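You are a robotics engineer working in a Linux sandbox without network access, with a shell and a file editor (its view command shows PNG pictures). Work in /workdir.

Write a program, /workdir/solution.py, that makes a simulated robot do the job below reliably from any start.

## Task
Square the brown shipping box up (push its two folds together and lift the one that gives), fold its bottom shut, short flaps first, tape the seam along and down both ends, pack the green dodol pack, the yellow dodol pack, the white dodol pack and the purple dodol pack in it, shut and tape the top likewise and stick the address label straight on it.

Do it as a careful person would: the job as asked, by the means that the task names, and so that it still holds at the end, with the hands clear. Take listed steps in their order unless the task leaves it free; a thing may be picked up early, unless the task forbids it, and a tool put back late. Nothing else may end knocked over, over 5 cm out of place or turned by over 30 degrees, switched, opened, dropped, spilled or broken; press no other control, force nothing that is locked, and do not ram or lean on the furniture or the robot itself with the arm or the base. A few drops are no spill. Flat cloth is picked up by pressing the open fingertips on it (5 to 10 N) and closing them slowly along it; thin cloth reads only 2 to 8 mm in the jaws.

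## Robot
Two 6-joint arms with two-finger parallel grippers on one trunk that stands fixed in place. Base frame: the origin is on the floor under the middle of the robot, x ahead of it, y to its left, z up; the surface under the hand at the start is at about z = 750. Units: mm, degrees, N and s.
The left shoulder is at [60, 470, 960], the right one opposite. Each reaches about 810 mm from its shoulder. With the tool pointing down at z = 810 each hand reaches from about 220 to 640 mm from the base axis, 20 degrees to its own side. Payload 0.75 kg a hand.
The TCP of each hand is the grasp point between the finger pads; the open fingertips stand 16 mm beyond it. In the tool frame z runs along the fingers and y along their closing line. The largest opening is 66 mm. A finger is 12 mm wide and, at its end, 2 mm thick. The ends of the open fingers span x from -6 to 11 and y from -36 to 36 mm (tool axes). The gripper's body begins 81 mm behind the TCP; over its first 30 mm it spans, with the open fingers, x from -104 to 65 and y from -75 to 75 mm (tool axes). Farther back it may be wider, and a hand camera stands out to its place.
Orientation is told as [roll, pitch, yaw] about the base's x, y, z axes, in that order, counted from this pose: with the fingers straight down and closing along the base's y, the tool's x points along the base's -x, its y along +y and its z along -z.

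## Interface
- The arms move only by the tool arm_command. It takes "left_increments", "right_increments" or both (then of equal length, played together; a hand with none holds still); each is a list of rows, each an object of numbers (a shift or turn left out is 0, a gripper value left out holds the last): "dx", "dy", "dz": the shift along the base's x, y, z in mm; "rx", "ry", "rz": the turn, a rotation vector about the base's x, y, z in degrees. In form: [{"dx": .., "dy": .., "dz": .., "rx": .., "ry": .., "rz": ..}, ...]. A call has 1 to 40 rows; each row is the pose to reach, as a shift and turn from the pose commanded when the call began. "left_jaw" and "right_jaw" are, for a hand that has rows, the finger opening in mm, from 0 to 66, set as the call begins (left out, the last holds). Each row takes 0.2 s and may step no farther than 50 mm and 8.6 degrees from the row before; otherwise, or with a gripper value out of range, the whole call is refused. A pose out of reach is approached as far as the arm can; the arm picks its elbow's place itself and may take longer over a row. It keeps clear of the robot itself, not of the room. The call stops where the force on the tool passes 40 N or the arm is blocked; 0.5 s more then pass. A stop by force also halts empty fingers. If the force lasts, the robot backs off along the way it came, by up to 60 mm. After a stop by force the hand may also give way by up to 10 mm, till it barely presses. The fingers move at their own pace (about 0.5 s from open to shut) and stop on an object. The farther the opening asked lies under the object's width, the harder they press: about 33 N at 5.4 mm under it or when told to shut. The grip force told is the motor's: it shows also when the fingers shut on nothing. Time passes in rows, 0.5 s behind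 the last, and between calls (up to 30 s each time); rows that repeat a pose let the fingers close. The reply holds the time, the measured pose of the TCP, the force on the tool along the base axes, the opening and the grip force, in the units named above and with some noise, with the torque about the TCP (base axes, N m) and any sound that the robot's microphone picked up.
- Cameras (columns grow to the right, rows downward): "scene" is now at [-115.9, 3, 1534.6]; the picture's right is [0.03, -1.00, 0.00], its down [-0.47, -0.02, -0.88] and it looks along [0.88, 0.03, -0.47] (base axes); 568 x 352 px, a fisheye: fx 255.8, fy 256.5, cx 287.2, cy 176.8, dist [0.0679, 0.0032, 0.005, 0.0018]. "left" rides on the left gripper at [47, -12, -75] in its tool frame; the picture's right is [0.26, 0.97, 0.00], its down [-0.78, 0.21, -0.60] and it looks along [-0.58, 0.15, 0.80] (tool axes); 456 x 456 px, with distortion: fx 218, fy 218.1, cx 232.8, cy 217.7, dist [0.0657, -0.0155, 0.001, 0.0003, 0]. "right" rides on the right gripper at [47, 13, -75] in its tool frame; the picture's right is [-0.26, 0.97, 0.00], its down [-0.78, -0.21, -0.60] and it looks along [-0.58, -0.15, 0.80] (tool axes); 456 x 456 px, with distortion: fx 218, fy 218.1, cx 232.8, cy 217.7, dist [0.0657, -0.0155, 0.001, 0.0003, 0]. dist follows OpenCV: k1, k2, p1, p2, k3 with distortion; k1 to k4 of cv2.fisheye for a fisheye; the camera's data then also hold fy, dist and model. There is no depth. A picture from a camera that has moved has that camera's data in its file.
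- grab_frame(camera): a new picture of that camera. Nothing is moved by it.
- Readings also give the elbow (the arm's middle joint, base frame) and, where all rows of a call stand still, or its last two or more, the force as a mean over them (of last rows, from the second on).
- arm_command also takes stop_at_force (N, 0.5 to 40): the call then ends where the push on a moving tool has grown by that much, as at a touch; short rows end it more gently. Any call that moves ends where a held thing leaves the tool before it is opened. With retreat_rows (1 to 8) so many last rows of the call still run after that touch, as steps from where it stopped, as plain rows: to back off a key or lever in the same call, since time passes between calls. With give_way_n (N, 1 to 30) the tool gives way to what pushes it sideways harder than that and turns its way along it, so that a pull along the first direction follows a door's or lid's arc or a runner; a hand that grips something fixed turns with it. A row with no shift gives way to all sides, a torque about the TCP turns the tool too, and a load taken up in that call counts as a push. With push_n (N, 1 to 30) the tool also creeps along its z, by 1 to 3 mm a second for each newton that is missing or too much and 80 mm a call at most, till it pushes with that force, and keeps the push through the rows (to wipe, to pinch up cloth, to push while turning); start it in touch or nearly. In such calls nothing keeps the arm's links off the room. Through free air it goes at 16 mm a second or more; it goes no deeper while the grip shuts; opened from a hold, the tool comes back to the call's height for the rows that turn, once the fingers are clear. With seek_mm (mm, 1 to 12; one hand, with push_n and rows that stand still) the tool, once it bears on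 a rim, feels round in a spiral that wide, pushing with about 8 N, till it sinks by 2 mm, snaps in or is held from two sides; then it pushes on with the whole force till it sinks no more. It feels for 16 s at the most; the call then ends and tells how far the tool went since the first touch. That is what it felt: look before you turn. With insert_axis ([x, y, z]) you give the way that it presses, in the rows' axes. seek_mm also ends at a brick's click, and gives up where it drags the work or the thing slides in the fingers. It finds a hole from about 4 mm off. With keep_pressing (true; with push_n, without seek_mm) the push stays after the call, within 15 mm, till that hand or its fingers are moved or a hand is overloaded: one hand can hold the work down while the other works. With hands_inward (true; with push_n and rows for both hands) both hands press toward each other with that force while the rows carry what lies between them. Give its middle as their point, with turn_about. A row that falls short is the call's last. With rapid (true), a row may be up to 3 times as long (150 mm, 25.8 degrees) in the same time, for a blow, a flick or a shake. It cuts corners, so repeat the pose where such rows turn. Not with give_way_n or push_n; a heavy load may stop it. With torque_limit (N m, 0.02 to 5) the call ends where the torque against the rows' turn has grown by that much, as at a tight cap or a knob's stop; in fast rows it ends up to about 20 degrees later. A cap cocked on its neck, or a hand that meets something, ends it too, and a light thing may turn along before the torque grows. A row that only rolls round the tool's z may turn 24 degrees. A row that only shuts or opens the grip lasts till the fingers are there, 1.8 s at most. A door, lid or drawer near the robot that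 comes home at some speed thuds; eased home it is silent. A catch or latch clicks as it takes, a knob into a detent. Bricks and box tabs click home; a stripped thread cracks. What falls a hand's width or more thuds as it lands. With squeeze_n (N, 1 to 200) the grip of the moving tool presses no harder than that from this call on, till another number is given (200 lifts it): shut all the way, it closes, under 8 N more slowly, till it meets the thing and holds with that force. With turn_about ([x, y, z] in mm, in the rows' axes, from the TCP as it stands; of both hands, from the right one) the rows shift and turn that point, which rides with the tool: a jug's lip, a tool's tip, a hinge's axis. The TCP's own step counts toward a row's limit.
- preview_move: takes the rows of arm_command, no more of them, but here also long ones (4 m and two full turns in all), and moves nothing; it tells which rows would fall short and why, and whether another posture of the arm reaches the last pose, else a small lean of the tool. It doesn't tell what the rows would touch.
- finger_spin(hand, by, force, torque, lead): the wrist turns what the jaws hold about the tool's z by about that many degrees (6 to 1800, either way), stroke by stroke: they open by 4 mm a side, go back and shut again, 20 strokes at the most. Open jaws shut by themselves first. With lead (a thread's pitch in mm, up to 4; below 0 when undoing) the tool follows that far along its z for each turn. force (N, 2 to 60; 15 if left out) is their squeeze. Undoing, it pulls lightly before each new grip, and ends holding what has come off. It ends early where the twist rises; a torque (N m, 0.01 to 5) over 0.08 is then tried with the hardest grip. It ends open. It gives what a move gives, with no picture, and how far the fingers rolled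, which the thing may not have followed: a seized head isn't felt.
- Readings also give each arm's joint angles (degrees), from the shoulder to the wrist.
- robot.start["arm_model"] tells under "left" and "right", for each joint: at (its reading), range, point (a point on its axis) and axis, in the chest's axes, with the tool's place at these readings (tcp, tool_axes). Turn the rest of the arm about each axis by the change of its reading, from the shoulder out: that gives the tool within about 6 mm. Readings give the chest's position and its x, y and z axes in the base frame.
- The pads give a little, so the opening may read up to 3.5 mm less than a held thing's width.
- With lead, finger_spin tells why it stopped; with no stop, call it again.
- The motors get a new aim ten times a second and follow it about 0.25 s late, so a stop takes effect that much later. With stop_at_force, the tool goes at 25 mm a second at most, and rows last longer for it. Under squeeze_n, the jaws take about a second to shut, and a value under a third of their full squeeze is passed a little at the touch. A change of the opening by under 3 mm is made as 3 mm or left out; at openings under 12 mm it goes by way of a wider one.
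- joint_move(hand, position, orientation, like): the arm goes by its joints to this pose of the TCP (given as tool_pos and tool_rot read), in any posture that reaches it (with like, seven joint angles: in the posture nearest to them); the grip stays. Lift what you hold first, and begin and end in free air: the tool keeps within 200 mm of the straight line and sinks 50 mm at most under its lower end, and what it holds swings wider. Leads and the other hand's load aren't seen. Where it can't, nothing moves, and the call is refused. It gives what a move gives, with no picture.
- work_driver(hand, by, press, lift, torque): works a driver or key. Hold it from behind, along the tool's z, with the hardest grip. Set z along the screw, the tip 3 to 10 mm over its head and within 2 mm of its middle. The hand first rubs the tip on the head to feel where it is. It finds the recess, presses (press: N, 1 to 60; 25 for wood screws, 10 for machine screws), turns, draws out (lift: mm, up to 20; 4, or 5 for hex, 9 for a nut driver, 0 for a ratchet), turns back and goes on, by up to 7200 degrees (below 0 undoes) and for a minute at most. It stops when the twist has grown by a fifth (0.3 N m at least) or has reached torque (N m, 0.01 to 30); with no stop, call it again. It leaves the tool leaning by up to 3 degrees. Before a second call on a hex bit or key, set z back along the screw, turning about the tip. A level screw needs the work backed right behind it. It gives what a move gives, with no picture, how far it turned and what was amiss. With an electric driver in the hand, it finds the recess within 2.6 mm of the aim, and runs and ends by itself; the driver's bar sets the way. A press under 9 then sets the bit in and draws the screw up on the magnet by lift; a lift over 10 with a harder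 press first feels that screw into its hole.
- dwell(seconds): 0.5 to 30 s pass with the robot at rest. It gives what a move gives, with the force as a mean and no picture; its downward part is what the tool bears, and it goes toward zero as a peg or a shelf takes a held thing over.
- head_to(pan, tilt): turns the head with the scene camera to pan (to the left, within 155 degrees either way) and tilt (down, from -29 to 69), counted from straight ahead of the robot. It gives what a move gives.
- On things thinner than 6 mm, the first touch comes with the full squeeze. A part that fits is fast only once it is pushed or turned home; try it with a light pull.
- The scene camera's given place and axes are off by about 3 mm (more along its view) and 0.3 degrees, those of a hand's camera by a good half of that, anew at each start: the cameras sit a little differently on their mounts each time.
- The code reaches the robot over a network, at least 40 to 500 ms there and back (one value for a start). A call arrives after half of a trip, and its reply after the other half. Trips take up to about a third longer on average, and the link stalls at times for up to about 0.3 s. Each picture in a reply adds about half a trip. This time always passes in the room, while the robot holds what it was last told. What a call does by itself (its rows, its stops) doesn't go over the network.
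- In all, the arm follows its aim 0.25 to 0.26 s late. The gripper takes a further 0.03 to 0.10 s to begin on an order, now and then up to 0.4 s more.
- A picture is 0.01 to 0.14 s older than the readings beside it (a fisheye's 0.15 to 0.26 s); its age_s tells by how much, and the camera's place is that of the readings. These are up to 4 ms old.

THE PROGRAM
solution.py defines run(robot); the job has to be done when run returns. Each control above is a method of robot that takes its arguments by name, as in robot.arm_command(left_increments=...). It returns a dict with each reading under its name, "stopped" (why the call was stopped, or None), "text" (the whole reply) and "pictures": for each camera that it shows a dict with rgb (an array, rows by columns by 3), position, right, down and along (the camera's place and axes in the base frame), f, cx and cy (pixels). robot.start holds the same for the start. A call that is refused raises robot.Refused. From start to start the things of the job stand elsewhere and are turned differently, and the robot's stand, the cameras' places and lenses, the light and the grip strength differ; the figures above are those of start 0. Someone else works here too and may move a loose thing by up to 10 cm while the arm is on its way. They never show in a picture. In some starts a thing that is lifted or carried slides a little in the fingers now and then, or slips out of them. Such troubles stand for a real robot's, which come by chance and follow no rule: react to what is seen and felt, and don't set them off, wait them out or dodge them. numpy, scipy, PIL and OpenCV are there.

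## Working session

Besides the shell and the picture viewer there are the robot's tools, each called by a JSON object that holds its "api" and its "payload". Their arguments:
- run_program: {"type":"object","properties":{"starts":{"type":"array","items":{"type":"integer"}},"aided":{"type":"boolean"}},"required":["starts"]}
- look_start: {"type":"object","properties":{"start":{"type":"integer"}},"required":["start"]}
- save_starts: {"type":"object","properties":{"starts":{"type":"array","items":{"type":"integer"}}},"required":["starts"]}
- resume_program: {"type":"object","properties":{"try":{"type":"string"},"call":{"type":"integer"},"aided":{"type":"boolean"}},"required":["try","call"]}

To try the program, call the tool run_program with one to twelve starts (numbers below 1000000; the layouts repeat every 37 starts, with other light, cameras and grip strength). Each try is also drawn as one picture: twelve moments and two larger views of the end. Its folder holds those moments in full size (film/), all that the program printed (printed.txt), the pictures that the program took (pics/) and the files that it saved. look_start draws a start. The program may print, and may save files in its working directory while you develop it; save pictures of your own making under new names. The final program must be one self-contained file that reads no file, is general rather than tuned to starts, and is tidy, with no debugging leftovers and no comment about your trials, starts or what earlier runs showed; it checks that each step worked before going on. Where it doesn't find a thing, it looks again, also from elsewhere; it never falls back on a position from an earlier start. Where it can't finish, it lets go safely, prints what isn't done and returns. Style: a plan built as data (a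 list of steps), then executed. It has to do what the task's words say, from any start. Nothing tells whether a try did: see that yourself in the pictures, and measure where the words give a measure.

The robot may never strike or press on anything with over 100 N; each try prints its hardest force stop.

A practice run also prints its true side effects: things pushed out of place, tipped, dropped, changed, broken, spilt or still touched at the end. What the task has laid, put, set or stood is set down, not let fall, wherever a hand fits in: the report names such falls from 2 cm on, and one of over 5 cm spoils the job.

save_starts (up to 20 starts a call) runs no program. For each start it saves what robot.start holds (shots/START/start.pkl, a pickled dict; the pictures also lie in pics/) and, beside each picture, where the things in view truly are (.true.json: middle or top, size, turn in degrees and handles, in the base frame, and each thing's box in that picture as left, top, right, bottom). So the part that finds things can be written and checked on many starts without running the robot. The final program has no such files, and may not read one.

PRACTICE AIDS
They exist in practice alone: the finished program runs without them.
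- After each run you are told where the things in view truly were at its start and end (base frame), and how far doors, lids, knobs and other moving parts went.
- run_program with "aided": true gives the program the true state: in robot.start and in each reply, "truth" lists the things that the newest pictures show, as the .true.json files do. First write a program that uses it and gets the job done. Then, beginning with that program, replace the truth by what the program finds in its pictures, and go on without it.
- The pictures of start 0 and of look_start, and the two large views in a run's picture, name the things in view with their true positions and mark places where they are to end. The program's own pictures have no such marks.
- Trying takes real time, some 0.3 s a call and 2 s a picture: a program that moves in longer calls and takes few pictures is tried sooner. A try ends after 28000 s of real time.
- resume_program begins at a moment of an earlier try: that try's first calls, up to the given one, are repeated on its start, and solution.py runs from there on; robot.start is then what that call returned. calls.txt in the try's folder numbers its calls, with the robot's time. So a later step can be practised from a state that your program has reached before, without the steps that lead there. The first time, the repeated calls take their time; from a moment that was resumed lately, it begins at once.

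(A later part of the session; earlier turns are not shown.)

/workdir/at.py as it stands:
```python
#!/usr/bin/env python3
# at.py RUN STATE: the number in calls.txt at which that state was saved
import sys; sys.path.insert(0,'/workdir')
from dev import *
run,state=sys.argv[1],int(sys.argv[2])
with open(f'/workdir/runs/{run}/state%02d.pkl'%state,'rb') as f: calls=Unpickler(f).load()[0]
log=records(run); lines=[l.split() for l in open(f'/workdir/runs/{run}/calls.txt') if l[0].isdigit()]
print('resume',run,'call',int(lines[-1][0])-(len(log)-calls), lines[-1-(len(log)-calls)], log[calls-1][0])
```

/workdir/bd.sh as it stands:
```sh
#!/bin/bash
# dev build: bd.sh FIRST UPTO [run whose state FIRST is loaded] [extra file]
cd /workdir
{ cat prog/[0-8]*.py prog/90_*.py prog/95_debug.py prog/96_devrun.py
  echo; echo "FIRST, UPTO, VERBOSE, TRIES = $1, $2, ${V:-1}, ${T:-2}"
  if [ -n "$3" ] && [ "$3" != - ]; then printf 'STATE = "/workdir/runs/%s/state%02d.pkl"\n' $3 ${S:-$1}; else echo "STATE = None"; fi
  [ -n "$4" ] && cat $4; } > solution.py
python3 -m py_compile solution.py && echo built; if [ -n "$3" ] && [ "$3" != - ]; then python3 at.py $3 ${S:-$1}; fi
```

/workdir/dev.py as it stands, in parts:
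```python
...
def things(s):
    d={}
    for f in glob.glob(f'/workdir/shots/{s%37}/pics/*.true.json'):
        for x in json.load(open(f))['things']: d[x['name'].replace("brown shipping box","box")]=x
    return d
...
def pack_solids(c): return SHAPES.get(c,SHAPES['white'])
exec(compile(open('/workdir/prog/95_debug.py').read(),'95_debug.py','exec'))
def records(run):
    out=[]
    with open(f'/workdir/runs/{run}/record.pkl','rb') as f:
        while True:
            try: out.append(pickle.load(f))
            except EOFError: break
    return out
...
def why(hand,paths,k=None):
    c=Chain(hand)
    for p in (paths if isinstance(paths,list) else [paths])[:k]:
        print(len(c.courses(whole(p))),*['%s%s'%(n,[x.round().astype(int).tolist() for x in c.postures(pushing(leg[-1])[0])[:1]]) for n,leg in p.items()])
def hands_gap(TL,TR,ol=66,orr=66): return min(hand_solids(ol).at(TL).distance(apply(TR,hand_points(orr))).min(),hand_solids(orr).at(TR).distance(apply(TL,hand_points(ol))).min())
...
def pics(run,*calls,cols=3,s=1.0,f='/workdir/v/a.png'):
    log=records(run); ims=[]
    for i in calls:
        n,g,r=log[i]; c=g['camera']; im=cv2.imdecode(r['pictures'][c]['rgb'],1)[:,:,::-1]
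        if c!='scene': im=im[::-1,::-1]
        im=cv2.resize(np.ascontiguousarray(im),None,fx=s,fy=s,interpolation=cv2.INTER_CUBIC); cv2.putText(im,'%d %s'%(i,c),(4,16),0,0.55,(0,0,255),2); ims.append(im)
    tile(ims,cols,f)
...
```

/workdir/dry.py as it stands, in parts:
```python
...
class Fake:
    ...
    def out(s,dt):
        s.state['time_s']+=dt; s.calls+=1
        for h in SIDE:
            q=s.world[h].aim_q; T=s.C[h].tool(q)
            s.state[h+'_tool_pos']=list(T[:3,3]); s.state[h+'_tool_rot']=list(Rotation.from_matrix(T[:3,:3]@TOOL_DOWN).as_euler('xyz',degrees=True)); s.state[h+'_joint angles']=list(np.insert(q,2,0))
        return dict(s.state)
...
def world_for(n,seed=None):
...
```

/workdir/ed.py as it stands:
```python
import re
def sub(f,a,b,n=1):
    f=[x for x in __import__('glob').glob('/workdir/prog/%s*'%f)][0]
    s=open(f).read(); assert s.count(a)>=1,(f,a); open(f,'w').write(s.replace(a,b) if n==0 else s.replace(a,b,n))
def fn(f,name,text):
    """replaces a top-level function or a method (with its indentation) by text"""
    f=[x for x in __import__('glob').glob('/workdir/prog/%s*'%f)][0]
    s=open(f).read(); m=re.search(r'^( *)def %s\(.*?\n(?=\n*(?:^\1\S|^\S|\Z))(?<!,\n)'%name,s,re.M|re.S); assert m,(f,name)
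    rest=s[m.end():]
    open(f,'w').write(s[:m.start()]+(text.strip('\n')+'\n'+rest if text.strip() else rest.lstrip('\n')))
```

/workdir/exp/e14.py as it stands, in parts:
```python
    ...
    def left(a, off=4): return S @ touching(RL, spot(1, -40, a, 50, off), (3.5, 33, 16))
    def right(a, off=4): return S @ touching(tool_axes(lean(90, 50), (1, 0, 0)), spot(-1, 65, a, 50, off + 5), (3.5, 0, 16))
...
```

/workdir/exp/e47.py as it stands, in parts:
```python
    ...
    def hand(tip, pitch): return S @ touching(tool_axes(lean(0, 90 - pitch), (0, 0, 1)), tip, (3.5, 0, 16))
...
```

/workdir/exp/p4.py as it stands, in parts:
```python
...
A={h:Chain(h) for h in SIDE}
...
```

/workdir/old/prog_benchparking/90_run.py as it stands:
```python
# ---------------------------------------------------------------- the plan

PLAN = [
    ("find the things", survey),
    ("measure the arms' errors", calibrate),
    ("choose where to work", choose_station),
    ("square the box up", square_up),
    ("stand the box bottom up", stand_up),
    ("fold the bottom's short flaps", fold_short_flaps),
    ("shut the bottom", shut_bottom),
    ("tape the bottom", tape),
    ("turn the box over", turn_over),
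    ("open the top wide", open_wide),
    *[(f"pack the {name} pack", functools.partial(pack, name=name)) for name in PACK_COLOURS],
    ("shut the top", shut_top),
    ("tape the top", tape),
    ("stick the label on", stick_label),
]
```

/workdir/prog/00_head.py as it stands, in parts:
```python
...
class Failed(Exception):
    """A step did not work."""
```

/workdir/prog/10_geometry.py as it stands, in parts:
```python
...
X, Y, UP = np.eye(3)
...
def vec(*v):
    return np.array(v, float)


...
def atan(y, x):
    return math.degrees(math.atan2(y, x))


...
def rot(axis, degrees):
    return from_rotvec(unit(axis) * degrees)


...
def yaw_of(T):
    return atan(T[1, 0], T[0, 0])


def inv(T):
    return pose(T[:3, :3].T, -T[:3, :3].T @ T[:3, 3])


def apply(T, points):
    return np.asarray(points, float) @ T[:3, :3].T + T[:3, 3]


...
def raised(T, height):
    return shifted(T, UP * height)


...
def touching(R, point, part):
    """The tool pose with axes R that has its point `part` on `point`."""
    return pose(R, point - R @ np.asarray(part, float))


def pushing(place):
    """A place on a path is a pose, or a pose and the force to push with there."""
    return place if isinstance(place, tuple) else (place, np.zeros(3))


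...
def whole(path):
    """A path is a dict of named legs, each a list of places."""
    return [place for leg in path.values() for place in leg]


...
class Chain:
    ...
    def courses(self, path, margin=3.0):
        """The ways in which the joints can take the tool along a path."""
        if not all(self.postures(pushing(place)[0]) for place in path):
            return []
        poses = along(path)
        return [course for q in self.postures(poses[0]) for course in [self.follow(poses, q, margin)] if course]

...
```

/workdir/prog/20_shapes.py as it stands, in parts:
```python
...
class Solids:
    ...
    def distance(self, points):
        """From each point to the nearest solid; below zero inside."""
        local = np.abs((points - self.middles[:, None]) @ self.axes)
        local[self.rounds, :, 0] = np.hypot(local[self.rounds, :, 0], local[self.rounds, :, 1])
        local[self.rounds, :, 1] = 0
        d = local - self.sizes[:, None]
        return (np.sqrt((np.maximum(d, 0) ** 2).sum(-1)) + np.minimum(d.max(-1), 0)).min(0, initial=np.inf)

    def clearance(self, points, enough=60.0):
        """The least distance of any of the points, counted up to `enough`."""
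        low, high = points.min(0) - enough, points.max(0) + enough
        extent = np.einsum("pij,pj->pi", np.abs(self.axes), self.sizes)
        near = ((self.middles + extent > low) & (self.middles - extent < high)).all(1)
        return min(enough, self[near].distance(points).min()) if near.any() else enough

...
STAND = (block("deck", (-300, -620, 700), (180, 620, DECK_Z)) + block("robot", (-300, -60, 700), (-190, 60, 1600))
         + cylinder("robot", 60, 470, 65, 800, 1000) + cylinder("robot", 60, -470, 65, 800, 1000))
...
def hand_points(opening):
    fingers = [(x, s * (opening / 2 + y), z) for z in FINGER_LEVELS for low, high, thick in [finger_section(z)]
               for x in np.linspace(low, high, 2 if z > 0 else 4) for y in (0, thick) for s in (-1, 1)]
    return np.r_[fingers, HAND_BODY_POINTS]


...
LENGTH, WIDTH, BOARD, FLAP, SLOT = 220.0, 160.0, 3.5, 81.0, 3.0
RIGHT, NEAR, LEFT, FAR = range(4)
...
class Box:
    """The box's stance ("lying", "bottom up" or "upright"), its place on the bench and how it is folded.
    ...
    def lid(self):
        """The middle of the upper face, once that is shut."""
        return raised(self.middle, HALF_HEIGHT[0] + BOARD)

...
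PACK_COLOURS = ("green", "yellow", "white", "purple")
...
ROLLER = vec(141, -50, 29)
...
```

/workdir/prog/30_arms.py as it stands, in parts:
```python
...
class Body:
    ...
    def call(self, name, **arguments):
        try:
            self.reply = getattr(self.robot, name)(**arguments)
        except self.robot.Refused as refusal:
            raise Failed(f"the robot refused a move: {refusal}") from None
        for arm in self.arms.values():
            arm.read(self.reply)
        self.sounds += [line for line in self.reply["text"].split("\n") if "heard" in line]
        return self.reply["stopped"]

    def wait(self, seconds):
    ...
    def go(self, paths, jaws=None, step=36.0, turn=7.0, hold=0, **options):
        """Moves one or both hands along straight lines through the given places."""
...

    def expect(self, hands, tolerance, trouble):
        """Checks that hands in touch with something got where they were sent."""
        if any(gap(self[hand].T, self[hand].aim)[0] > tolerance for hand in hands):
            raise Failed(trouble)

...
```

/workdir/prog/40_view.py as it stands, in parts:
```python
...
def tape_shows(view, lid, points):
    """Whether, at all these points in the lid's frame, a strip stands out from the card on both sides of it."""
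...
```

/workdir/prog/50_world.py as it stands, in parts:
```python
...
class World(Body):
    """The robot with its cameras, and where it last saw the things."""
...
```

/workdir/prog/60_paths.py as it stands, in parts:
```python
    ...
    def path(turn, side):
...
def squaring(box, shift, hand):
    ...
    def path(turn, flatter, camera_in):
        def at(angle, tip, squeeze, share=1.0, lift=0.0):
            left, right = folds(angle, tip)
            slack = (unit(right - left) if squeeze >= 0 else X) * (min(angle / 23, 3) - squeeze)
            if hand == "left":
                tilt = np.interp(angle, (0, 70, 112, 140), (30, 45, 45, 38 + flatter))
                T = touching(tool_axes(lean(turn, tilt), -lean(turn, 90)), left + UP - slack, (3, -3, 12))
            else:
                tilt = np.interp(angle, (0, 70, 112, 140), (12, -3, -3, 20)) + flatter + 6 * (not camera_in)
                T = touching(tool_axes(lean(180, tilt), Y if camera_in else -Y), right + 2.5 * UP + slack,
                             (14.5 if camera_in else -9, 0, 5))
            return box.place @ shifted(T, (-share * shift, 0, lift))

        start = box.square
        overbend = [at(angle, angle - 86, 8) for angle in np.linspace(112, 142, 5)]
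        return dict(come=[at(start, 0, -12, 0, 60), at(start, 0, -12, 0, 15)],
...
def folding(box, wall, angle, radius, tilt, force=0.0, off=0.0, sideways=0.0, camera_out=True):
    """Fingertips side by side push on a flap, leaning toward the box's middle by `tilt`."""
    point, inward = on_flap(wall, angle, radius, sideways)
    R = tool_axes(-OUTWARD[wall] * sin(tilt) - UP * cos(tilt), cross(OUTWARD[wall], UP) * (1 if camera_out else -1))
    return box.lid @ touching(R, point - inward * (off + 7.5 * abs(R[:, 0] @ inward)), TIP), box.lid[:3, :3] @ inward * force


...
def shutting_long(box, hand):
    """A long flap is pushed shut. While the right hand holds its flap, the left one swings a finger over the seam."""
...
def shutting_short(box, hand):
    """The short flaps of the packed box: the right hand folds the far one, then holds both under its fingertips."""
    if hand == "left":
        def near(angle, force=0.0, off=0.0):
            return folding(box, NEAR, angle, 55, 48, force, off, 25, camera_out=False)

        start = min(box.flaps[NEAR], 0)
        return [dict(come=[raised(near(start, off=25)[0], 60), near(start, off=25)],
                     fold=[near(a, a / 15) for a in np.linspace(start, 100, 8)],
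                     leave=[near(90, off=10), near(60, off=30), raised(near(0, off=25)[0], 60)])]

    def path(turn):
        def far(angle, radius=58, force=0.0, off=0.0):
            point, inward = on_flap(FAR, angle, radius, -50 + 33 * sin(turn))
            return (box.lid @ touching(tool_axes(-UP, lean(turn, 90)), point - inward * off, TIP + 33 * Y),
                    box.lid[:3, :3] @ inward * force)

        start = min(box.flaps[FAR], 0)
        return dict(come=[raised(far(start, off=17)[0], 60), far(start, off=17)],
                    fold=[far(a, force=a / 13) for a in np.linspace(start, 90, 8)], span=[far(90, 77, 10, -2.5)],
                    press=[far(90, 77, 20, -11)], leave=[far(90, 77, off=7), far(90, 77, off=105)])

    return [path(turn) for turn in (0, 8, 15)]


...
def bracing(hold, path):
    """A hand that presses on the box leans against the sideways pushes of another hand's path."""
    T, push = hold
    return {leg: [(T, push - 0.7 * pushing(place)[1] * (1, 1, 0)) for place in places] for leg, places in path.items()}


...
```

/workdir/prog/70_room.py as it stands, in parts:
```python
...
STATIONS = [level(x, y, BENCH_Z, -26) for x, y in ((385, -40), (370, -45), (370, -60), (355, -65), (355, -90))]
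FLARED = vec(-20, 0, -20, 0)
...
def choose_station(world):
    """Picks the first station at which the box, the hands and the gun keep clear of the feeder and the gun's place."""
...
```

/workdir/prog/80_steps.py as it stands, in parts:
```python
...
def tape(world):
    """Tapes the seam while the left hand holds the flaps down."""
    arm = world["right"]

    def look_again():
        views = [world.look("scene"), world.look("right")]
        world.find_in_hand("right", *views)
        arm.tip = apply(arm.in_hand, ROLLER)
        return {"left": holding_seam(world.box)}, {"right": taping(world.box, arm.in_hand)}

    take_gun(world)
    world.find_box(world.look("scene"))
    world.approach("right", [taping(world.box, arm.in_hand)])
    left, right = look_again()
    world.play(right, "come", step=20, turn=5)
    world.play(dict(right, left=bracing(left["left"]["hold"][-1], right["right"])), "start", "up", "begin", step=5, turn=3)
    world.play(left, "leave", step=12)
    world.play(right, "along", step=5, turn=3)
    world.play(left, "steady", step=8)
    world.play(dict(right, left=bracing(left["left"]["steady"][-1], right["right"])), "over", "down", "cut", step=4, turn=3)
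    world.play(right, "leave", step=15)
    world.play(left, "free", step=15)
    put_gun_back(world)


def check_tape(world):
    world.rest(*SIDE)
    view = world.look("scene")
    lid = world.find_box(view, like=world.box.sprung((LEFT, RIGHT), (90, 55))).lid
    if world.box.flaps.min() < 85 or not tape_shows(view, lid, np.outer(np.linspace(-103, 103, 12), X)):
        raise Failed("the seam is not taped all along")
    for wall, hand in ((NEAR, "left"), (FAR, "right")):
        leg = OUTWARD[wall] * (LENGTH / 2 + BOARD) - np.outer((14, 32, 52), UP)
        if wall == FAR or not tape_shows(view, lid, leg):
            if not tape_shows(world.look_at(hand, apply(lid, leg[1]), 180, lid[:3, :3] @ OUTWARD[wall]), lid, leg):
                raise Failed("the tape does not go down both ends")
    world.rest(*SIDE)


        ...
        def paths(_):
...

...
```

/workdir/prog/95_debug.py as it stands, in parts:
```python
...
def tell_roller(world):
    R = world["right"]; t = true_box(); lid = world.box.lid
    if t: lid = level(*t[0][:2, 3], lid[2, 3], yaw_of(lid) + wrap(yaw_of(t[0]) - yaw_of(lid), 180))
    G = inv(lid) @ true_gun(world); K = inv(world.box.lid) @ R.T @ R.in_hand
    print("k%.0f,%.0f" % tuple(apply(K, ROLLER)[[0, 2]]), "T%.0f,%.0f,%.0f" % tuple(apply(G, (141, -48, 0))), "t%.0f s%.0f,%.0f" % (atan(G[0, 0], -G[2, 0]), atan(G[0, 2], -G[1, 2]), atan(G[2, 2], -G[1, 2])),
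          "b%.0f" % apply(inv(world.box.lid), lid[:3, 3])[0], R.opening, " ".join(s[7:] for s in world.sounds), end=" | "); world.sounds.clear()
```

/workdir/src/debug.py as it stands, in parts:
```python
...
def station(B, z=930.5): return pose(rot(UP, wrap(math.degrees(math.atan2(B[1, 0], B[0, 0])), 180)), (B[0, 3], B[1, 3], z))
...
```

View /workdir/runs/080_start20/film.png

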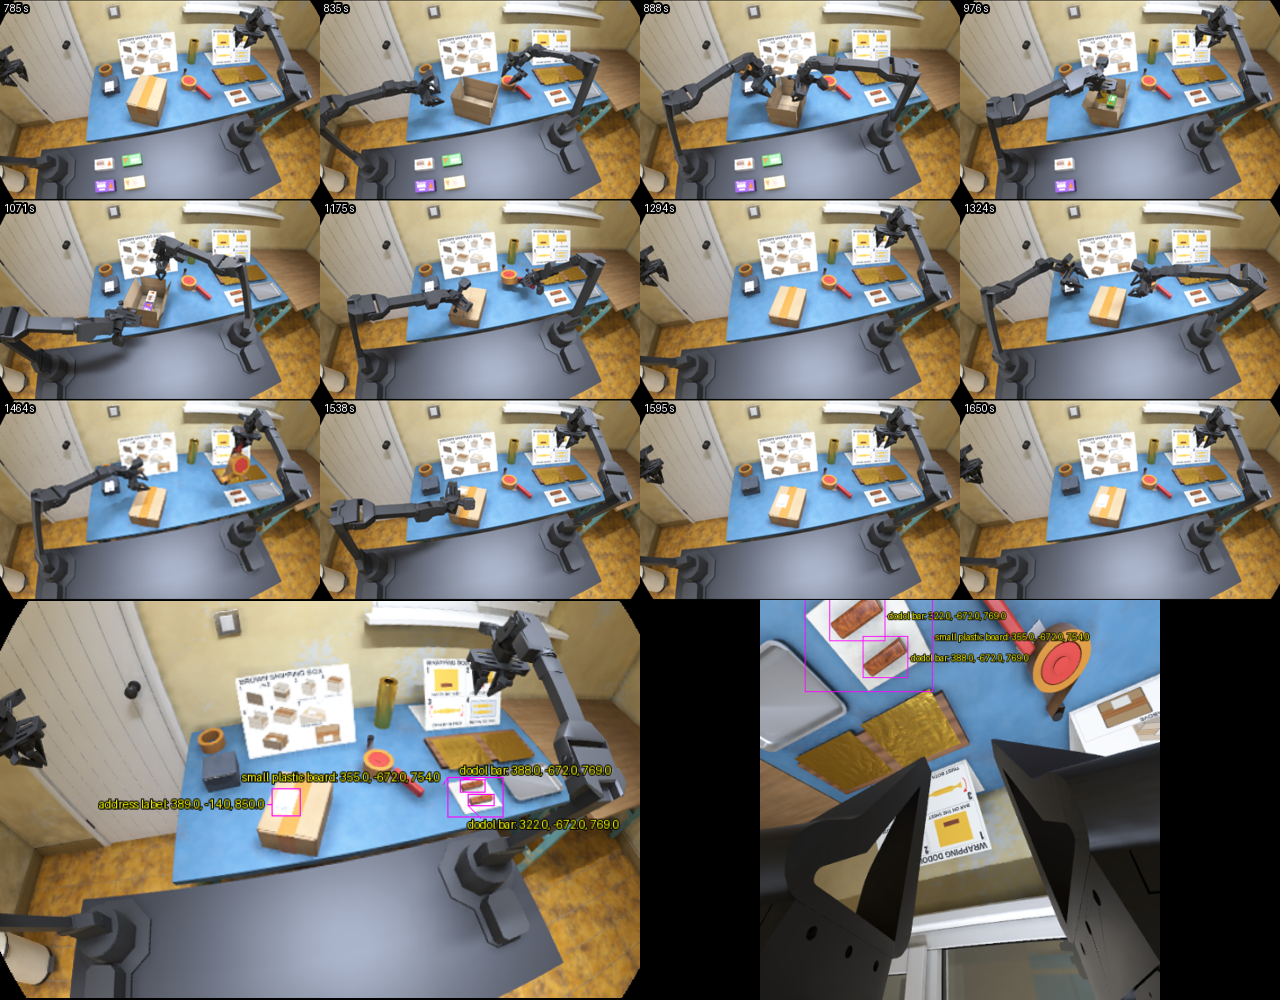

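```bash
cd /workdir; cut -c1-260 runs/080_start20/printed.txt | head -60; ls runs/080_start20 runs/080_start20/film
```

```text
    7 box b 391 -48 -26 sq 91 [90 90 90 90] TRUE sq 88 [90 90 90 90] err -0.6 3.3 -0.0 yaw -0.4 tilt 0
    17 box u 381 -86 -120 sq 90 [0 1 5 5] TRUE sq 88 [0 0 1 0] err -2.6 -0.6 -0.0 yaw 1.4 tilt 0
7 turn the box over call 17 t 835 
    22 box u 380 -86 -121 sq 90 [0 0 4 3] TRUE sq 88 [0 0 1 0] err -2.0 -1.5 0.0 yaw -0.3 tilt 0
    30 box u 377 -40 -26 sq 90 [0 0 3 2] TRUE sq 88 [0 0 1 0] err -4.2 3.2 0.0 yaw -0.6 tilt 0
    37 box u 377 -40 -25 sq 90 [0 4 2 2] TRUE sq 88 [0 0 1 0] err -3.9 3.1 0.0 yaw 0.1 tilt 0
    44 box u 376 -42 -24 sq 90 [-18   0 -14  -1]
8 open the top wide call 44 t 920 
    54 box u 375 -42 -24 sq 90 [-18   0 -15  -2] TRUE sq 88 [-18   0 -16   0] err -4.7 3.1 -0.0 yaw -0.3 tilt 0
9 pack the green pack call 58 t 956 
    66 box u 375 -42 -24 sq 90 [-18   0 -15  -2] TRUE sq 88 [-18   0 -16   0] err -4.7 3.1 -0.0 yaw -0.3 tilt 0
10 pack the yellow pack call 70 t 986 
    80 box u 375 -42 -24 sq 90 [-18   0 -15  -2] TRUE sq 88 [-18   0 -16   0] err -4.8 2.9 -0.0 yaw -0.3 tilt 0
11 pack the white pack call 84 t 1021 
    93 box u 375 -42 -24 sq 90 [-18   0 -15  -2] TRUE sq 88 [-18   0 -16   0] err -4.9 2.9 0.0 yaw -0.2 tilt 0
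12 pack the purple pack call 97 t 1055 
    103 box u 379 -45 -24 sq 90 [-18   0 -16   0] TRUE sq 88 [-18   0 -16   0] err 0.1 1.8 0.0 yaw 0.3 tilt 0
    112 box u 378 -43 -25 sq 90 [-18  90 -17  90] TRUE sq 88 [-18 100 -16 100] err -2.0 2.8 0.0 yaw -0.2 tilt 0
    118 box u 378 -42 -24 sq 90 [-19  90  90  90] TRUE sq 88 [-18  90  83  89] err -1.6 4.1 -0.0 yaw 0.3 tilt 0
    132 box u 376 -42 -24 sq 90 [90 90 90 90] TRUE sq 88 [90 90 90 90] err -3.3 3.6 -0.0 yaw 0.1 tilt 0
    135 in hand gun [ 0.5 -7.4 -0.4] [ 0.4 -1.5  6. ]
come k144,-48 T137,1,-45 t-2 s0,-3 b4 21.9  | start k112,-45 T125,8,-46 t6 s3,-3 b4 23.2 rip | up k102,18 T98,2,18 t-1 s-0,-3 b4 21.9 rip | begin k39,12 T35,1,12 t10 s1,-3 b3 21.9 rip, rip, rip, rip, rip | along k-77,8 T-74,-6,12 t48 s2,-0 b3 22.1 rip, rip, ri
FAILED 166 the seam is not taped all along ['check_tape'] 
    box u 376 -42 -25 sq 90 [80 90 90 90]
    173 box u 376 -42 -25 sq 90 [80 90 90 90]
    179 box u 377 -43 -24 sq 90 [80 90 90 90] TRUE sq 88 [90 90 90 90] err -3.1 2.4 -0.0 yaw 0.1 tilt 0
    193 box u 377 -42 -25 sq 90 [90 90 90 90] TRUE sq 88 [90 90 90 90] err -3.6 3.2 -0.0 yaw -0.3 tilt 0
    197 in hand gun [ 0.5 -9.8 -0.6] [-2.6 -1.4  8.1]
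come k145,-46 T139,1,-43 t-1 s-0,-3 b4 21.6  | start k113,-45 T125,8,-46 t6 s2,-3 b4 23.2 rip | up k103,18 T99,2,18 t-0 s-0,-3 b4 21.6 rip | begin k38,11 T33,1,12 t9 s0,-3 b4 21.6 rip, rip, rip, rip, rip | along k-77,10 T-77,-1,12 t48 s3,-1 b4 21.9 rip, rip, r
13 shut and tape the top call 231 t 1513 
    232 box u 377 -43 -25 sq 90 [90 90 90 90]
    236 feeder 12.0 1.7 -0.8
    242 box u 378 -44 -25 sq 90 [90 90 90 90] TRUE sq 88 [90 90 90 90] err -3.2 2.4 -0.0 yaw -0.4 tilt 0
    246 in hand label [-0.2  0.2  1.7] [ 3.9  0.6 -9.7]
    247 box u 378 -43 -24 sq 90 [90 90 90 90] TRUE sq 88 [90 90 90 90] err -3.1 3.3 -0.0 yaw -0.2 tilt 0
14 lay the label on the lid call 256 t 1573 
    261 box u 377 -42 -24 sq 90 [90 90 90 90]
    266 box u 378 -42 -24 sq 90 [90 90 90 90] TRUE sq 88 [90 90 90 90] err -3.2 3.7 -0.0 yaw 0.3 tilt 0
    272 box u 377 -42 -24 sq 90 [90 90 90 90]
15 press the label down call 275 t 1650 
runs/080_start20:
calls.txt
film
film.png
pics
printed.txt
record.pkl
solution.py
state08.pkl
state09.pkl
state10.pkl
state11.pkl
state12.pkl
state13.pkl
state14.pkl
state15.pkl
state16.pkl
state93.pkl

runs/080_start20/film:
00_785s.png
01_835s.png
02_888s.png
03_976s.png
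04_1071s.png
05_1175s.png
06_1294s.png
07_1324s.png
08_1464s.png
09_1538s.png
10_1595s.png
11_1650s.png
```

```bash
cd /workdir; grep -h "^come" runs/078_start20/printed.txt runs/080_start20/printed.txt | cut -c1-1200; python3 -c "
from dev import *
log=records('080_start20')
print([(i,g['camera']) for i,(n,g,r) in enumerate(log) if n=='grab_frame' and i>220])
pics('080_start20',*[i for i,(n,g,r) in enumerate(log) if n=='grab_frame' and 226<i<232],cols=3,s=1.3)
"
```

```text
come k145,-52 T143,5,-50 t-0 s-0,-4 b2 21.9  | start k112,-51 T127,13,-52 t6 s1,-4 b2 23.0 rip | up k102,19 T101,8,18 t-0 s-1,-4 b2 21.9 rip | begin k37,12 T35,5,12 t10 s1,-3 b3 21.9 rip, rip, rip, rip, rip | along k-80,9 T-78,-5,11 t47 s3,-0 b2 22.1 rip, rip, rip, rip rip, rip | over k-126,-6 T-129,-4,-9 t68 s2,-0 b3 21.9 rip | k-106,-6 T-125,-6,-20 t64 s-1,-1 b12 22.8 rip | k-103,-44 T-125,-7,-62 t63 s-1,-1 b12 23.0 rip | k-119,-45 T-141,-9,-64 t63 s1,-0 b12 23.0  | k-102,-45 T-125,-7,-64 t63 s-2,-1 b12 23.0  | k-102,-46 T-124,-7,-63 t64 s-2,-1 b12 23.0  | k-102,-39 T-129,-8,-55 t49 s-1,-0 b12 23.0  | k-99,-41 T-128,-4,-51 t35 s0,-1 b12 23.0  | k-99,-41 T-127,-5,-51 t35 s-0,-1 b12 23.0  | k-124,-42 T-151,-2,-51 t35 s5,-1 b12 22.8  | k-151,-41 T-178,1,-51 t34 s4,-2 b12 22.8  | leave k-160,58 T-186,-159,55 t15 s2,-3 b12 22.3 snap |     68 box b 389 -48 -25 sq 91 [90 90 90 90]
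come k144,-48 T137,1,-45 t-2 s0,-3 b4 21.9  | start k112,-45 T125,8,-46 t6 s3,-3 b4 23.2 rip | up k102,18 T98,2,18 t-1 s-0,-3 b4 21.9 rip | begin k39,12 T35,1,12 t10 s1,-3 b3 21.9 rip, rip, rip, rip, rip | along k-77,8 T-74,-6,12 t48 s2,-0 b3 22.1 rip, rip, rip, rip rip | over k-123,-7 T-126,-3,-11 t68 s2,-1 b3 21.9 rip rip | k-110,-6 T-124,1,-24 t63 s1,-2 b4 23.0 rip | k-110,-45 T-124,2,-62 t62 s1,-2 b4 23.0 rip, snap, rip | k-120,-45 T-134,1,-63 t63 s3,-1 b4 23.0  | k-109,-46 T-124,1,-64 t63 s1,-2 b4 23.0  | k-109,-47 T-125,1,-66 t62 s1,-2 b4 23.0  | k-105,-42 T-125,-1,-57 t48 s1,-2 b4 23.0  | k-105,-44 T-128,-2,-54 t34 s0,-2 b4 23.0 snap | k-105,-44 T-128,-2,-54 t34 s0,-2 b4 23.0  | k-124,-44 T-146,-2,-54 t33 s3,-2 b4 23.0  | k-150,-44 T-172,-1,-54 t33 s3,-2 b4 23.0  | leave k-159,57 T-175,-163,55 t16 s2,-2 b4 22.3  |     166 box u 376 -42 -25 sq 90 [80 90 90 90]
come k145,-46 T139,1,-43 t-1 s-0,-3 b4 21.6  | start k113,-45 T125,8,-46 t6 s2,-3 b4 23.2 rip | up k103,18 T99,2,18 t-0 s-0,-3 b4 21.6 rip | begin k38,11 T33,1,12 t9 s0,-3 b4 21.6 rip, rip, rip, rip, rip | along k-77,10 T-77,-1,12 t48 s3,-1 b4 21.9 rip, rip, rip, rip rip, rip | over k-125,-5 T-130,-1,-10 t68 s2,-1 b4 21.6 rip | k-111,-5 T-125,4,-22 t63 s2,-1 b4 23.0 rip | k-111,-42 T-124,3,-59 t63 s1,-1 b4 23.0 rip, snap, rip | k-121,-44 T-135,3,-61 t63 s3,-1 b4 22.8  | k-110,-46 T-125,4,-63 t63 s2,-1 b5 22.8  | k-110,-47 T-126,4,-65 t62 s2,-1 b5 22.8  | k-106,-40 T-124,3,-54 t49 s1,-2 b5 22.8  | k-106,-42 T-128,3,-51 t34 s1,-2 b5 22.8 snap | k-105,-42 T-127,2,-51 t34 s0,-2 b5 22.8  | k-124,-41 T-146,2,-51 t34 s3,-2 b5 22.8  | k-150,-42 T-172,2,-51 t34 s3,-2 b5 22.8  | leave k-159,59 T-180,-157,56 t15 s1,-3 b5 22.3  |     228 box u 377 -43 -25 sq 90 [90 90 90 90]
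[(225, 'right'), (228, 'scene'), (230, 'right'), (232, 'scene'), (236, 'left'), (241, 'left'), (242, 'scene'), (245, 'right'), (246, 'scene'), (247, 'scene'), (261, 'scene'), (263, 'right'), (265, 'right'), (266, 'scene'), (272, 'scene'), (274, 'right')]
```

View /workdir/v/a.png

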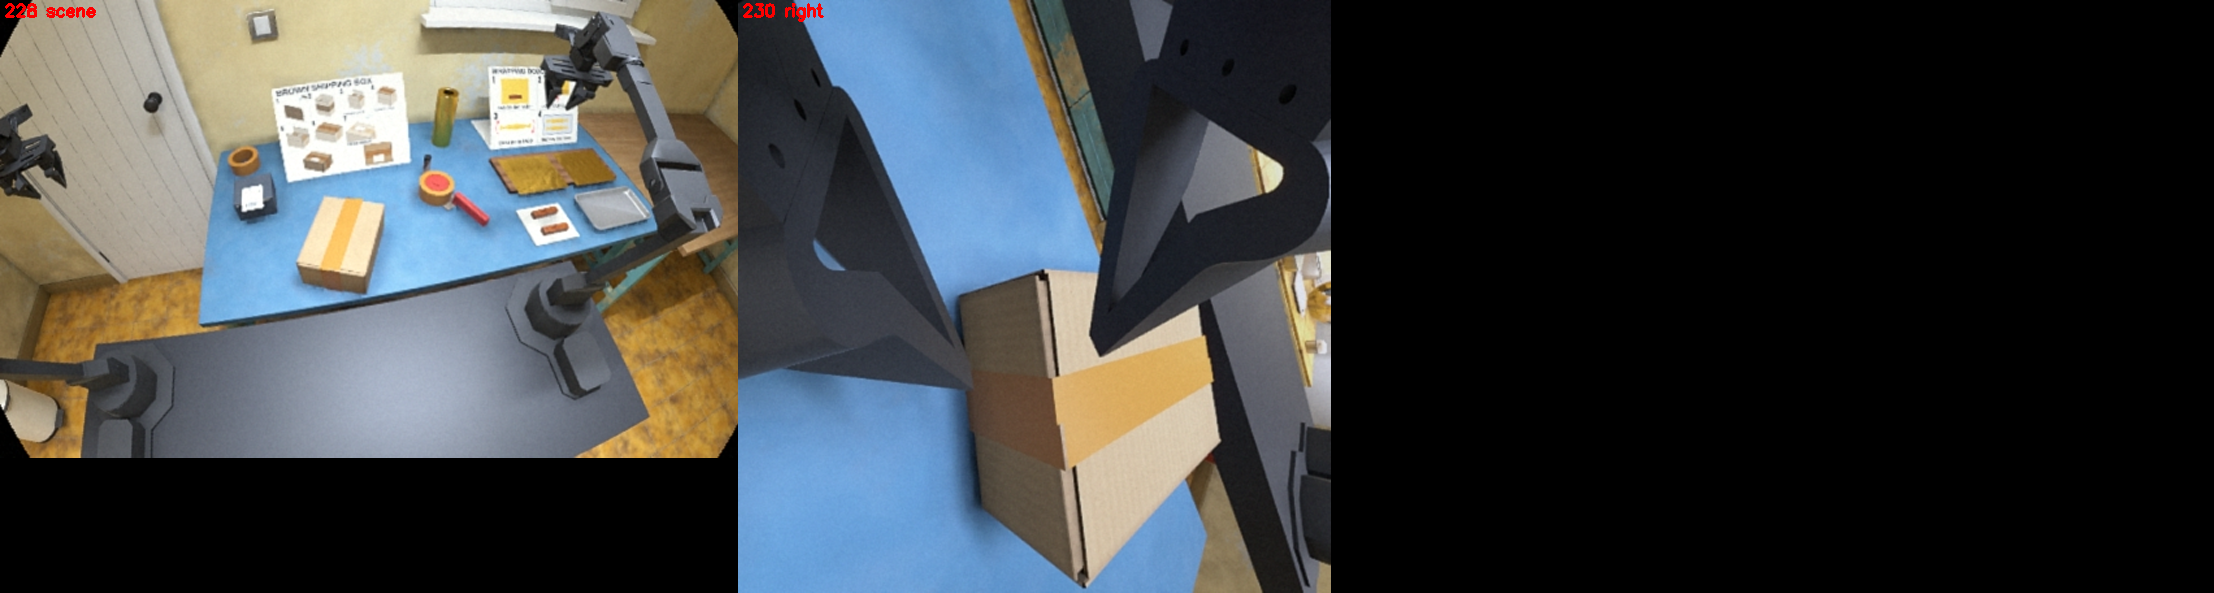

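```bash
cd /workdir
cat > exp/t1.py <<'E'

_taping = taping
def taping(box, gun):
    p = _taping(box, gun)
    def at(x, z, tilt, push=(0, 0), y=0):
        R = rot(Y, -tilt) @ np.column_stack([-UP, X, -Y])
        return box.lid @ touching(R, (x, y, z), ROLLER) @ inv(gun), box.lid[:3, :3] @ vec(push[0], 0, push[1])
    wall = LENGTH / 2 + BOARD + 10
    p["come"][-1] = at(145, -30, 0)
    p["start"] = [at(wall + 6, -30, 0), at(wall, -30, 0)] + [at(wall, z, 0, (-5.5, 0)) for z in (-30, -36, -42, -46, -50, -54, -58, -62, -50, -40, -30, -20)]
    p["down"] = [at(-wall, z, 70, (7, 0)) for z in (-4, -12, -20, -24, -27, -30, -33, -36, -39, -42)]
    return p

def before(world):
    play = World.play
    def spy(self, paths, *legs, **k):
        if self["right"].holds != "gun" or "right" not in paths or "up" not in paths["right"]: return play(self, paths, *legs, **k)
        for leg in legs:
            if leg in ("down", "start"):
                for i in range(len(paths["right"][leg])):
                    self.go({h: [p[leg][i]] for h, p in paths.items()}, **k); tell_roller(self)
            else: play(self, paths, leg, **k); print(leg, end=" "); tell_roller(self)
    World.play = spy
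E
python3 - <<'E'
from ed import *
sub('80','''    if world.box.flaps.min() < 85 or not tape_shows(view, lid, np.outer(np.linspace(-103, 103, 12), X)):
        raise Failed("the seam is not taped all along")
''','''    if world.box.flaps.min() < 70 or not tape_shows(view, lid, np.outer(np.linspace(-103, 103, 12), X)):
        raise Failed("the seam is not taped all along")
    world.box.flaps[:] = 90
''')
sub('95','''print("k%.0f,%.0f" % tuple(apply(K, ROLLER)[[0, 2]]), "T%.0f,%.0f,%.0f" % tuple(apply(G, (141, -48, 0))), "t%.0f s%.0f,%.0f" % (atan(G[0, 0], -G[2, 0]), atan(G[0, 2], -G[1, 2]), atan(G[2, 2], -G[1, 2])),
          "b%.0f" % apply(inv(world.box.lid), lid[:3, 3])[0], R.opening, " ".join(s[7:] for s in world.sounds), end=" | ")''','''print("k%.0f,%.0f" % tuple(apply(K, ROLLER)[[0, 2]]), "T%.0f,%.0f" % tuple(apply(G, (141, -48, 0))[[0, 2]]), " ".join(s[7:] for s in world.sounds).replace("rip", "r"), end="|")''')
E
V=0 T=1 ./bd.sh 13 14 080_start20 exp/t1.py
```

```text
built
resume 080_start20 call 333 ['333', '1055.3', 's', 'arm_command'] arm_command
```

{"api": "resume_program", "payload": {"try": "080_start20", "call": 333, "aided": true}}

```text
start 20: the program ran to its end; ended at 1322 s after 86 calls; force stops 0; side effects: none; picture: runs/081_start20/film.png
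truly, at the start (base frame, mm): brown shipping box middle [432.0, -9.0, 752.0], turned -85.0 degrees; green dodol pack middle [311.0, 299.0, 768.0], turned 112.0 degrees; brown shipping box inside top [390.0, -13.0, 833.0], turned -85.0 degrees; yellow dodol pack middle [347.0, 173.0, 768.0], turned 86.0 degrees; white dodol pack middle [416.0, 288.0, 768.0], turned -13.0 degrees; purple dodol pack middle [472.0, 182.0, 768.0], turned -49.0 degrees; address label middle [576.0, 194.0, 825.0], turned -87.0 degrees; brown shipping box left bottom flap middle [344.0, 14.0, 758.0], turned to 0.0 degrees (shut 90.0, open 0.0); brown shipping box front bottom flap middle [343.0, -16.0, 752.0], turned to 0.0 degrees (shut 90.0, open 0.0); brown shipping box left wall middle [429.0, 21.0, 758.0], turned to 2.0 degrees (shut 90.0, open 0.0); brown shipping box back bottom flap middle [356.0, -176.0, 761.0], turned to 0.0 degrees (shut 90.0, open 0.0); brown shipping box back wall middle [444.0, -169.0, 761.0], turned to 178.0 degrees (shut 90.0, open 0.0); brown shipping box left top flap middle [514.0, 27.0, 758.0], turned to 0.0 degrees (shut 90.0, open 0.0); brown shipping box front top flap middle [520.0, -2.0, 752.0], turned to 0.0 degrees (shut 90.0, open 0.0); brown shipping box back top flap middle [533.0, -162.0, 761.0], turned to 0.0 degrees (shut 90.0, open 0.0); label feeder middle [614.0, 195.0, 787.0], turned -87.0 degrees
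truly, at the end (base frame, mm): brown shipping box middle [409.0, 30.0, 800.0], turned -24.0 degrees; address label middle [576.0, 194.0, 825.0], turned -87.0 degrees; dodol bar middle [388.0, -672.0, 769.0], turned -87.0 degrees; dodol bar middle [322.0, -672.0, 769.0], turned -90.0 degrees; small plastic board middle [355.0, -672.0, 754.0], turned -90.0 degrees
truly, parts that move: brown shipping box left bottom flap turns from 90 (shut) to 0 (open) degrees: 0 at the start, 0 to 90 on the way, 89.7 at the end; brown shipping box front bottom flap turns from 90 (shut) to 0 (open) degrees: 0 at the start, 0 to 90.3 on the way, 90 at the end; brown shipping box left wall turns from 90 (shut) to 0 (open) degrees: 2 at the start, 2 to 88.5 on the way, 88.1 at the end; brown shipping box back bottom flap turns from 90 (shut) to 0 (open) degrees: 0 at the start, 0 to 90.3 on the way, 90 at the end; brown shipping box back wall turns from 90 (shut) to 0 (open) degrees: 178 at the start, 91.8 to 178 on the way, 91.9 at the end; brown shipping box left top flap turns from 90 (shut) to 0 (open) degrees: 0 at the start, 0 to 100 on the way, 90 at the end; brown shipping box front top flap turns from 90 (shut) to 0 (open) degrees: 0 at the start, -31.8 to 90.3 on the way, 90.3 at the end; brown shipping box back top flap turns from 90 (shut) to 0 (open) degrees: 0 at the start, -18.3 to 90.3 on the way, 90.3 at the end
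come k146,-27 T142,-24 |k132,-32 T127,-29 |k132,-32 T128,-28 |k111,-31 T124,-31 r|k111,-33 T126,-33 |k112,-35 T126,-35 |k111,-44 T125,-44 r|k111,-52 T125,-51 snap, r|k111,-55 T125,-56 |k111,-59 T125,-59 |k111,-63 T126,-63 r|k111,-55 T125,-56 r|k111,-43 T127,-43 snap, r|k111,-32 T126,-32 |k111,-22 T126,-22 |up k103,18 T102,18 r|begin k37,12 T34,12 r, r, r, r, r|along k-77,8 T-75,12 r, r, r, r r|over k-124,-7 T-127,-9 r r|k-111,-6 T-124,-24 r|k-111,-13 T-125,-31 |k-111,-20 T-125,-38 |k-111,-24 T-125,-42 r|k-111,-28 T-125,-45 |k-111,-32 T-125,-50 snap, r|k-111,-33 T-125,-51 |k-111,-38 T-125,-55 |k-111,-42 T-125,-59 r|k-110,-45 T-124,-62 |cut k-151,-43 T-170,-52 snap|leave k-161,59 T-175,57 |
```

```bash
cd /workdir
python3 - <<'E'
from ed import *
fn('60','taping','''
def taping(box, gun):
    """The roller goes up the far wall, along the seam and down the near wall; `gun` is its pose in the hand.

    It rounds each edge without pushing, or the soft arm would hook it there.
    """
    def at(x, z, tilt, push=(0, 0), y=0):
        R = rot(Y, -tilt) @ np.column_stack([-UP, X, -Y])
        return box.lid @ touching(R, (x, y, z), ROLLER) @ inv(gun), box.lid[:3, :3] @ vec(push[0], 0, push[1])

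    radius = 10.0
    wall = LENGTH / 2 + BOARD + radius
    return dict(come=[at(150, 40, 0, y=-130), at(150, -20, 0), at(145, -30, 0), at(wall + 6, -30, 0)],
                start=[at(wall, -30, 0)] + [at(wall, z, 0, (-5.5, 0)) for z in range(-30, -55, -3)],
                up=[at(wall, -14, 0, (-5.5, 0)), at(wall, -10, 0, (-2, 0)), at(wall + 2, -6, 0), at(wall + 2, 8, 0),
                    at(wall - 2, 20, 0), at(103, 20, 0)],
                begin=[at(103, radius, 0)] + [at(103, radius, 0, (0, -8))] * 2 + [at(35, radius, 10, (0, -8))],
                along=[at(-40, radius, 36, (0, -9)), at(-80, radius, 46, (0, -9))],
                over=[at(-113, radius, 54, (0, -9)), at(-121, 7, 56, (0, -5)), at(-wall - 3, -3, 62), at(-wall, -4, 70),
                      at(-wall, -4, 70, (7, 0)), at(-wall, -18, 70, (7, 0))],
                end=[at(-wall, z, 70, (7, 0)) for z in range(-21, -46, -3)] + [at(-wall, -42, 70, (f, 0)) for f in (1, 8)],
                cut=[at(-wall, -33, 55, (4, 0))] + [at(-wall - 2, -34, tilt, (5, 0)) for tilt in (41, 38, 35, 32)],
                off=[at(-wall - 4, -34, 40), at(-150, -34, 40)],
                leave=[at(-160, 20, 20, y=-30), at(-160, 60, 20, y=-160)])
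''')
sub('30','''    def expect(self, hands''','''    def play_till(self, paths, leg, sound, times=1):
        """Moves along a leg place by place, till a sound has been heard so many times."""
        before = len(self.sounds)
        for places in zip(*(path[leg] for path in paths.values())):
            if self.sounds[before:].count(sound) < times:
                self.go({hand: [place] for hand, place in zip(paths, places)}, step=4, turn=3)

    def expect(self, hands''')
sub('30','''        self.sounds += [line for line in self.reply["text"].split("\\n") if "heard" in line]
''','''        self.sounds += re.findall(r"\\w+", " ".join(re.findall(r"heard:(.*)", self.reply["text"])))
''')
sub('80','''    world.play(dict(right, left=bracing(left["left"]["hold"][-1], right["right"])), "start", "up", "begin", step=5, turn=3)
''','''    both = dict(right, left=bracing(left["left"]["hold"][-1], right["right"]))
    world.play_till(both, "start", "rip", 2)
    world.play(both, "up", "begin", step=5, turn=3)
''')
sub('80','''    world.play(dict(right, left=bracing(left["left"]["steady"][-1], right["right"])), "over", "down", "cut", step=4, turn=3)
''','''    both = dict(right, left=bracing(left["left"]["steady"][-1], right["right"]))
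    world.play(both, "over", step=4, turn=3)
    world.play_till(both, "end", "rip")
    world.play_till(both, "cut", "snap")
    world.play(both, "off", step=4, turn=3)
''')
sub('96','''" ".join(s[7:] for s in world.sounds).replace("rip", "r")''','''said(world)''',0)
sub('95','''" ".join(s[7:] for s in world.sounds).replace("rip", "r")''','''said(world)''',0)
open('prog/95_debug.py','a').write('''

def said(world):
    return "".join({"rip": "r", "snap": "S"}.get(s, " " + s + " ") for s in world.sounds)
''')
E
grep -h "heard" -r runs/081_start20/calls.txt | head -3; python3 - <<'E'
from dev import *
s=set()
for run in ('080_start20','081_start20','067_start20'):
    for n,g,r in records(run):
        s|={l for l in r.get('text','').split('\n') if 'heard' in l}
print(s)
E
python3 - <<'E'
import dry
from dev import *
import dev
w=dry.world_for(36); dev.choose_station(w); print(w.station[:3,3], {k:(v[:3,3].round(),round(yaw_of(v))) for k,v in w.places.items()})
for st in STATIONS:
    b=Box('upright',st,flaps=FLARED)
    print(st[:2,3]); why('left',shutting_short(b,'left'))
E
```

```text
{'heard: snap', 'heard: rip', 'heard: rip, rip, rip, rip, rip', 'heard: rip, rip', 'heard: rip, snap, rip', 'heard: snap, rip', 'heard: rip, rip, rip, rip'}
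[355. -65. 750.] {'green': (array([331.,  97., 750.]), 21), 'yellow': (array([309., -19., 750.]), 23), 'white': (array([467.,  73., 750.]), 5), 'purple': (array([475., -30., 750.]), -51), 'feeder': (array([606., -15., 750.]), 6), 'gun': (array([ 519., -615.,  750.]), 11)}
[385. -40.]
2 come[[80, 14, 117, -70, 40, -73]] fold[[70, 29, 104, -77, 32, -72]] leave[[80, 7, 112, -59, 45, -88]]
[370. -45.]
2 come[[83, 14, 116, -69, 42, -72]] fold[[72, 29, 104, -76, 34, -72]] leave[[83, 8, 112, -59, 47, -86]]
[370. -60.]
2 come[[83, 17, 112, -67, 43, -74]] fold[[73, 31, 100, -73, 35, -74]] leave[[83, 10, 108, -58, 47, -87]]
[355. -65.]
2 come[[85, 17, 112, -66, 44, -73]] fold[[75, 31, 100, -72, 36, -74]] leave[[85, 11, 107, -57, 49, -86]]
[355. -90.]
2 come[[86, 21, 106, -64, 46, -76]] fold[[76, 35, 93, -68, 38, -79]] leave[[86, 15, 101, -56, 51, -88]]
```

```bash
cd /workdir; python3 - <<'E'
import dry
from dev import *
import dev
w=dry.world_for(36); dev.choose_station(w)
for c in PACK_COLOURS: del w.places[c]
for st in STATIONS:
    b=Box('upright',st,flaps=FLARED); w.box=b; A=w['left']; out=[]
    for name,P,o in (('short',shutting_short(b,'left'),30),('long',shutting_long(b,'left'),66)):
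      for p in P:
        for c in A.courses(whole(p))[:1]:
            out.append('%s things %.0f stand %.0f'%(name,A.clearance(c,hand_points(o),w.things('box')),A.clearance(c,hand_points(o),w.bounds)))
    print(st[:2,3],out)
b=Box('upright',STATIONS[3],flaps=FLARED)
for leg,ps in shutting_short(b,'left')[0].items():
    for p in ps:
        T=pushing(p)[0]; pts=apply(T,hand_points(30)); d=STAND.distance(pts); print(leg,d.min().round(),pts[d.argmin()].round(),hand_points(30)[d.argmin()].round())
E
```

```text
[385. -40.] ['short things 58 stand 17', 'long things 58 stand 58', 'long things 58 stand 58']
[370. -45.] ['short things 58 stand 5', 'long things 58 stand 58', 'long things 58 stand 58']
[370. -60.] ['short things 58 stand 5', 'long things 58 stand 58', 'long things 58 stand 58']
[355. -65.] ['short things 58 stand -3', 'long things 58 stand 58', 'long things 58 stand 58']
[355. -90.] ['short things 58 stand -3', 'long things 58 stand 58', 'long things 58 stand 58']
come 110.0 [118. 106. 944.] [-104.  -25.  -81.]
come 50.0 [118. 106. 884.] [-104.  -25.  -81.]
fold 50.0 [141.  95. 884.] [-104.  -25.  -81.]
fold 50.0 [155.  88. 884.] [-104.  -25.  -81.]
fold 46.0 [168.  82. 880.] [-104.  -25.  -81.]
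fold 38.0 [180.  76. 872.] [-104.  -25.  -81.]
fold 29.0 [177.  50. 863.] [-104.    0.  -81.]
fold 19.0 [177.  36. 853.] [-104.   12.  -81.]
fold 8.0 [175.  23. 842.] [-104.   25.  -81.]
fold -3.0 [177.  22. 829.] [-104.   25.  -81.]
leave 14.0 [176.  22. 848.] [-104.   25.  -81.]
leave 54.0 [175.  78. 888.] [-104.  -25.  -81.]
leave 110.0 [118. 106. 944.] [-104.  -25.  -81.]
```

```bash
cd /workdir; python3 - <<'E'
from ed import *
sub('60','''    if hand == "left":
        def near(angle, force=0.0, off=0.0):
            return folding(box, NEAR, angle, 55, 48, force, off, 25, camera_out=False)

        start = min(box.flaps[NEAR], 0)
        return [dict(come=[raised(near(start, off=25)[0], 60), near(start, off=25)],
                     fold=[near(a, a / 15) for a in np.linspace(start, 100, 8)],
                     leave=[near(90, off=10), near(60, off=30), raised(near(0, off=25)[0], 60)])]

    def path(turn):
''','''    def near_path(last_tilt):
        def near(angle, force=0.0, off=0.0):
            return folding(box, NEAR, angle, 55, np.interp(angle, (50, 100), (48, last_tilt)), force, off, 25, False)

        start = min(box.flaps[NEAR], 0)
        return dict(come=[raised(near(start, off=25)[0], 60), near(start, off=25)],
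                    fold=[near(a, a / 15) for a in np.linspace(start, 100, 8)],
                    leave=[near(90, off=10), near(60, off=30), raised(near(0, off=25)[0], 60)])

    def far_path(turn):
''')
sub('60','''    return [path(turn) for turn in (0, 8, 15)]
''','''    return [near_path(tilt) for tilt in (48, 42)] if hand == "left" else [far_path(turn) for turn in (0, 8, 15)]
''')
E
python3 - <<'E'
import dry
from dev import *
import dev
w=dry.world_for(36); A=w['left']
for st in STATIONS[::3]:
    b=Box('upright',st,flaps=FLARED); w.box=b
    for p in shutting_short(b,'left'):
        c=A.courses(whole(p))[0]; TL=p['fold'][-1][0]
        print(round(A.clearance(c,hand_points(30),w.bounds)),[[round(hands_gap(TL,r[l][-1][0],30)) for l in('fold','press')] for r in shutting_short(b,'right')])
E
python3 dry.py 36
```

```text
17 [[35, 21], [41, 24], [44, 28]]
27 [[31, 17], [35, 20], [36, 17]]
-3 [[35, 21], [41, 24], [44, 28]]
10 [[31, 17], [35, 20], [36, 17]]
36 st 355,-65 l:g l:y l:w l:p R 482,-318,-105>420,-280,-105 LR 420,-280,-105>420,-280,-90 R 420,-280,-90>405,-280,-90 sq 405,-255,-90 R 355,-65,-26>375,-125,-26 label left -35 -1 FAILED lay the label on the lid: the left hand cannot follow a path to [365. -77. 920.] t1231 cpu8
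```

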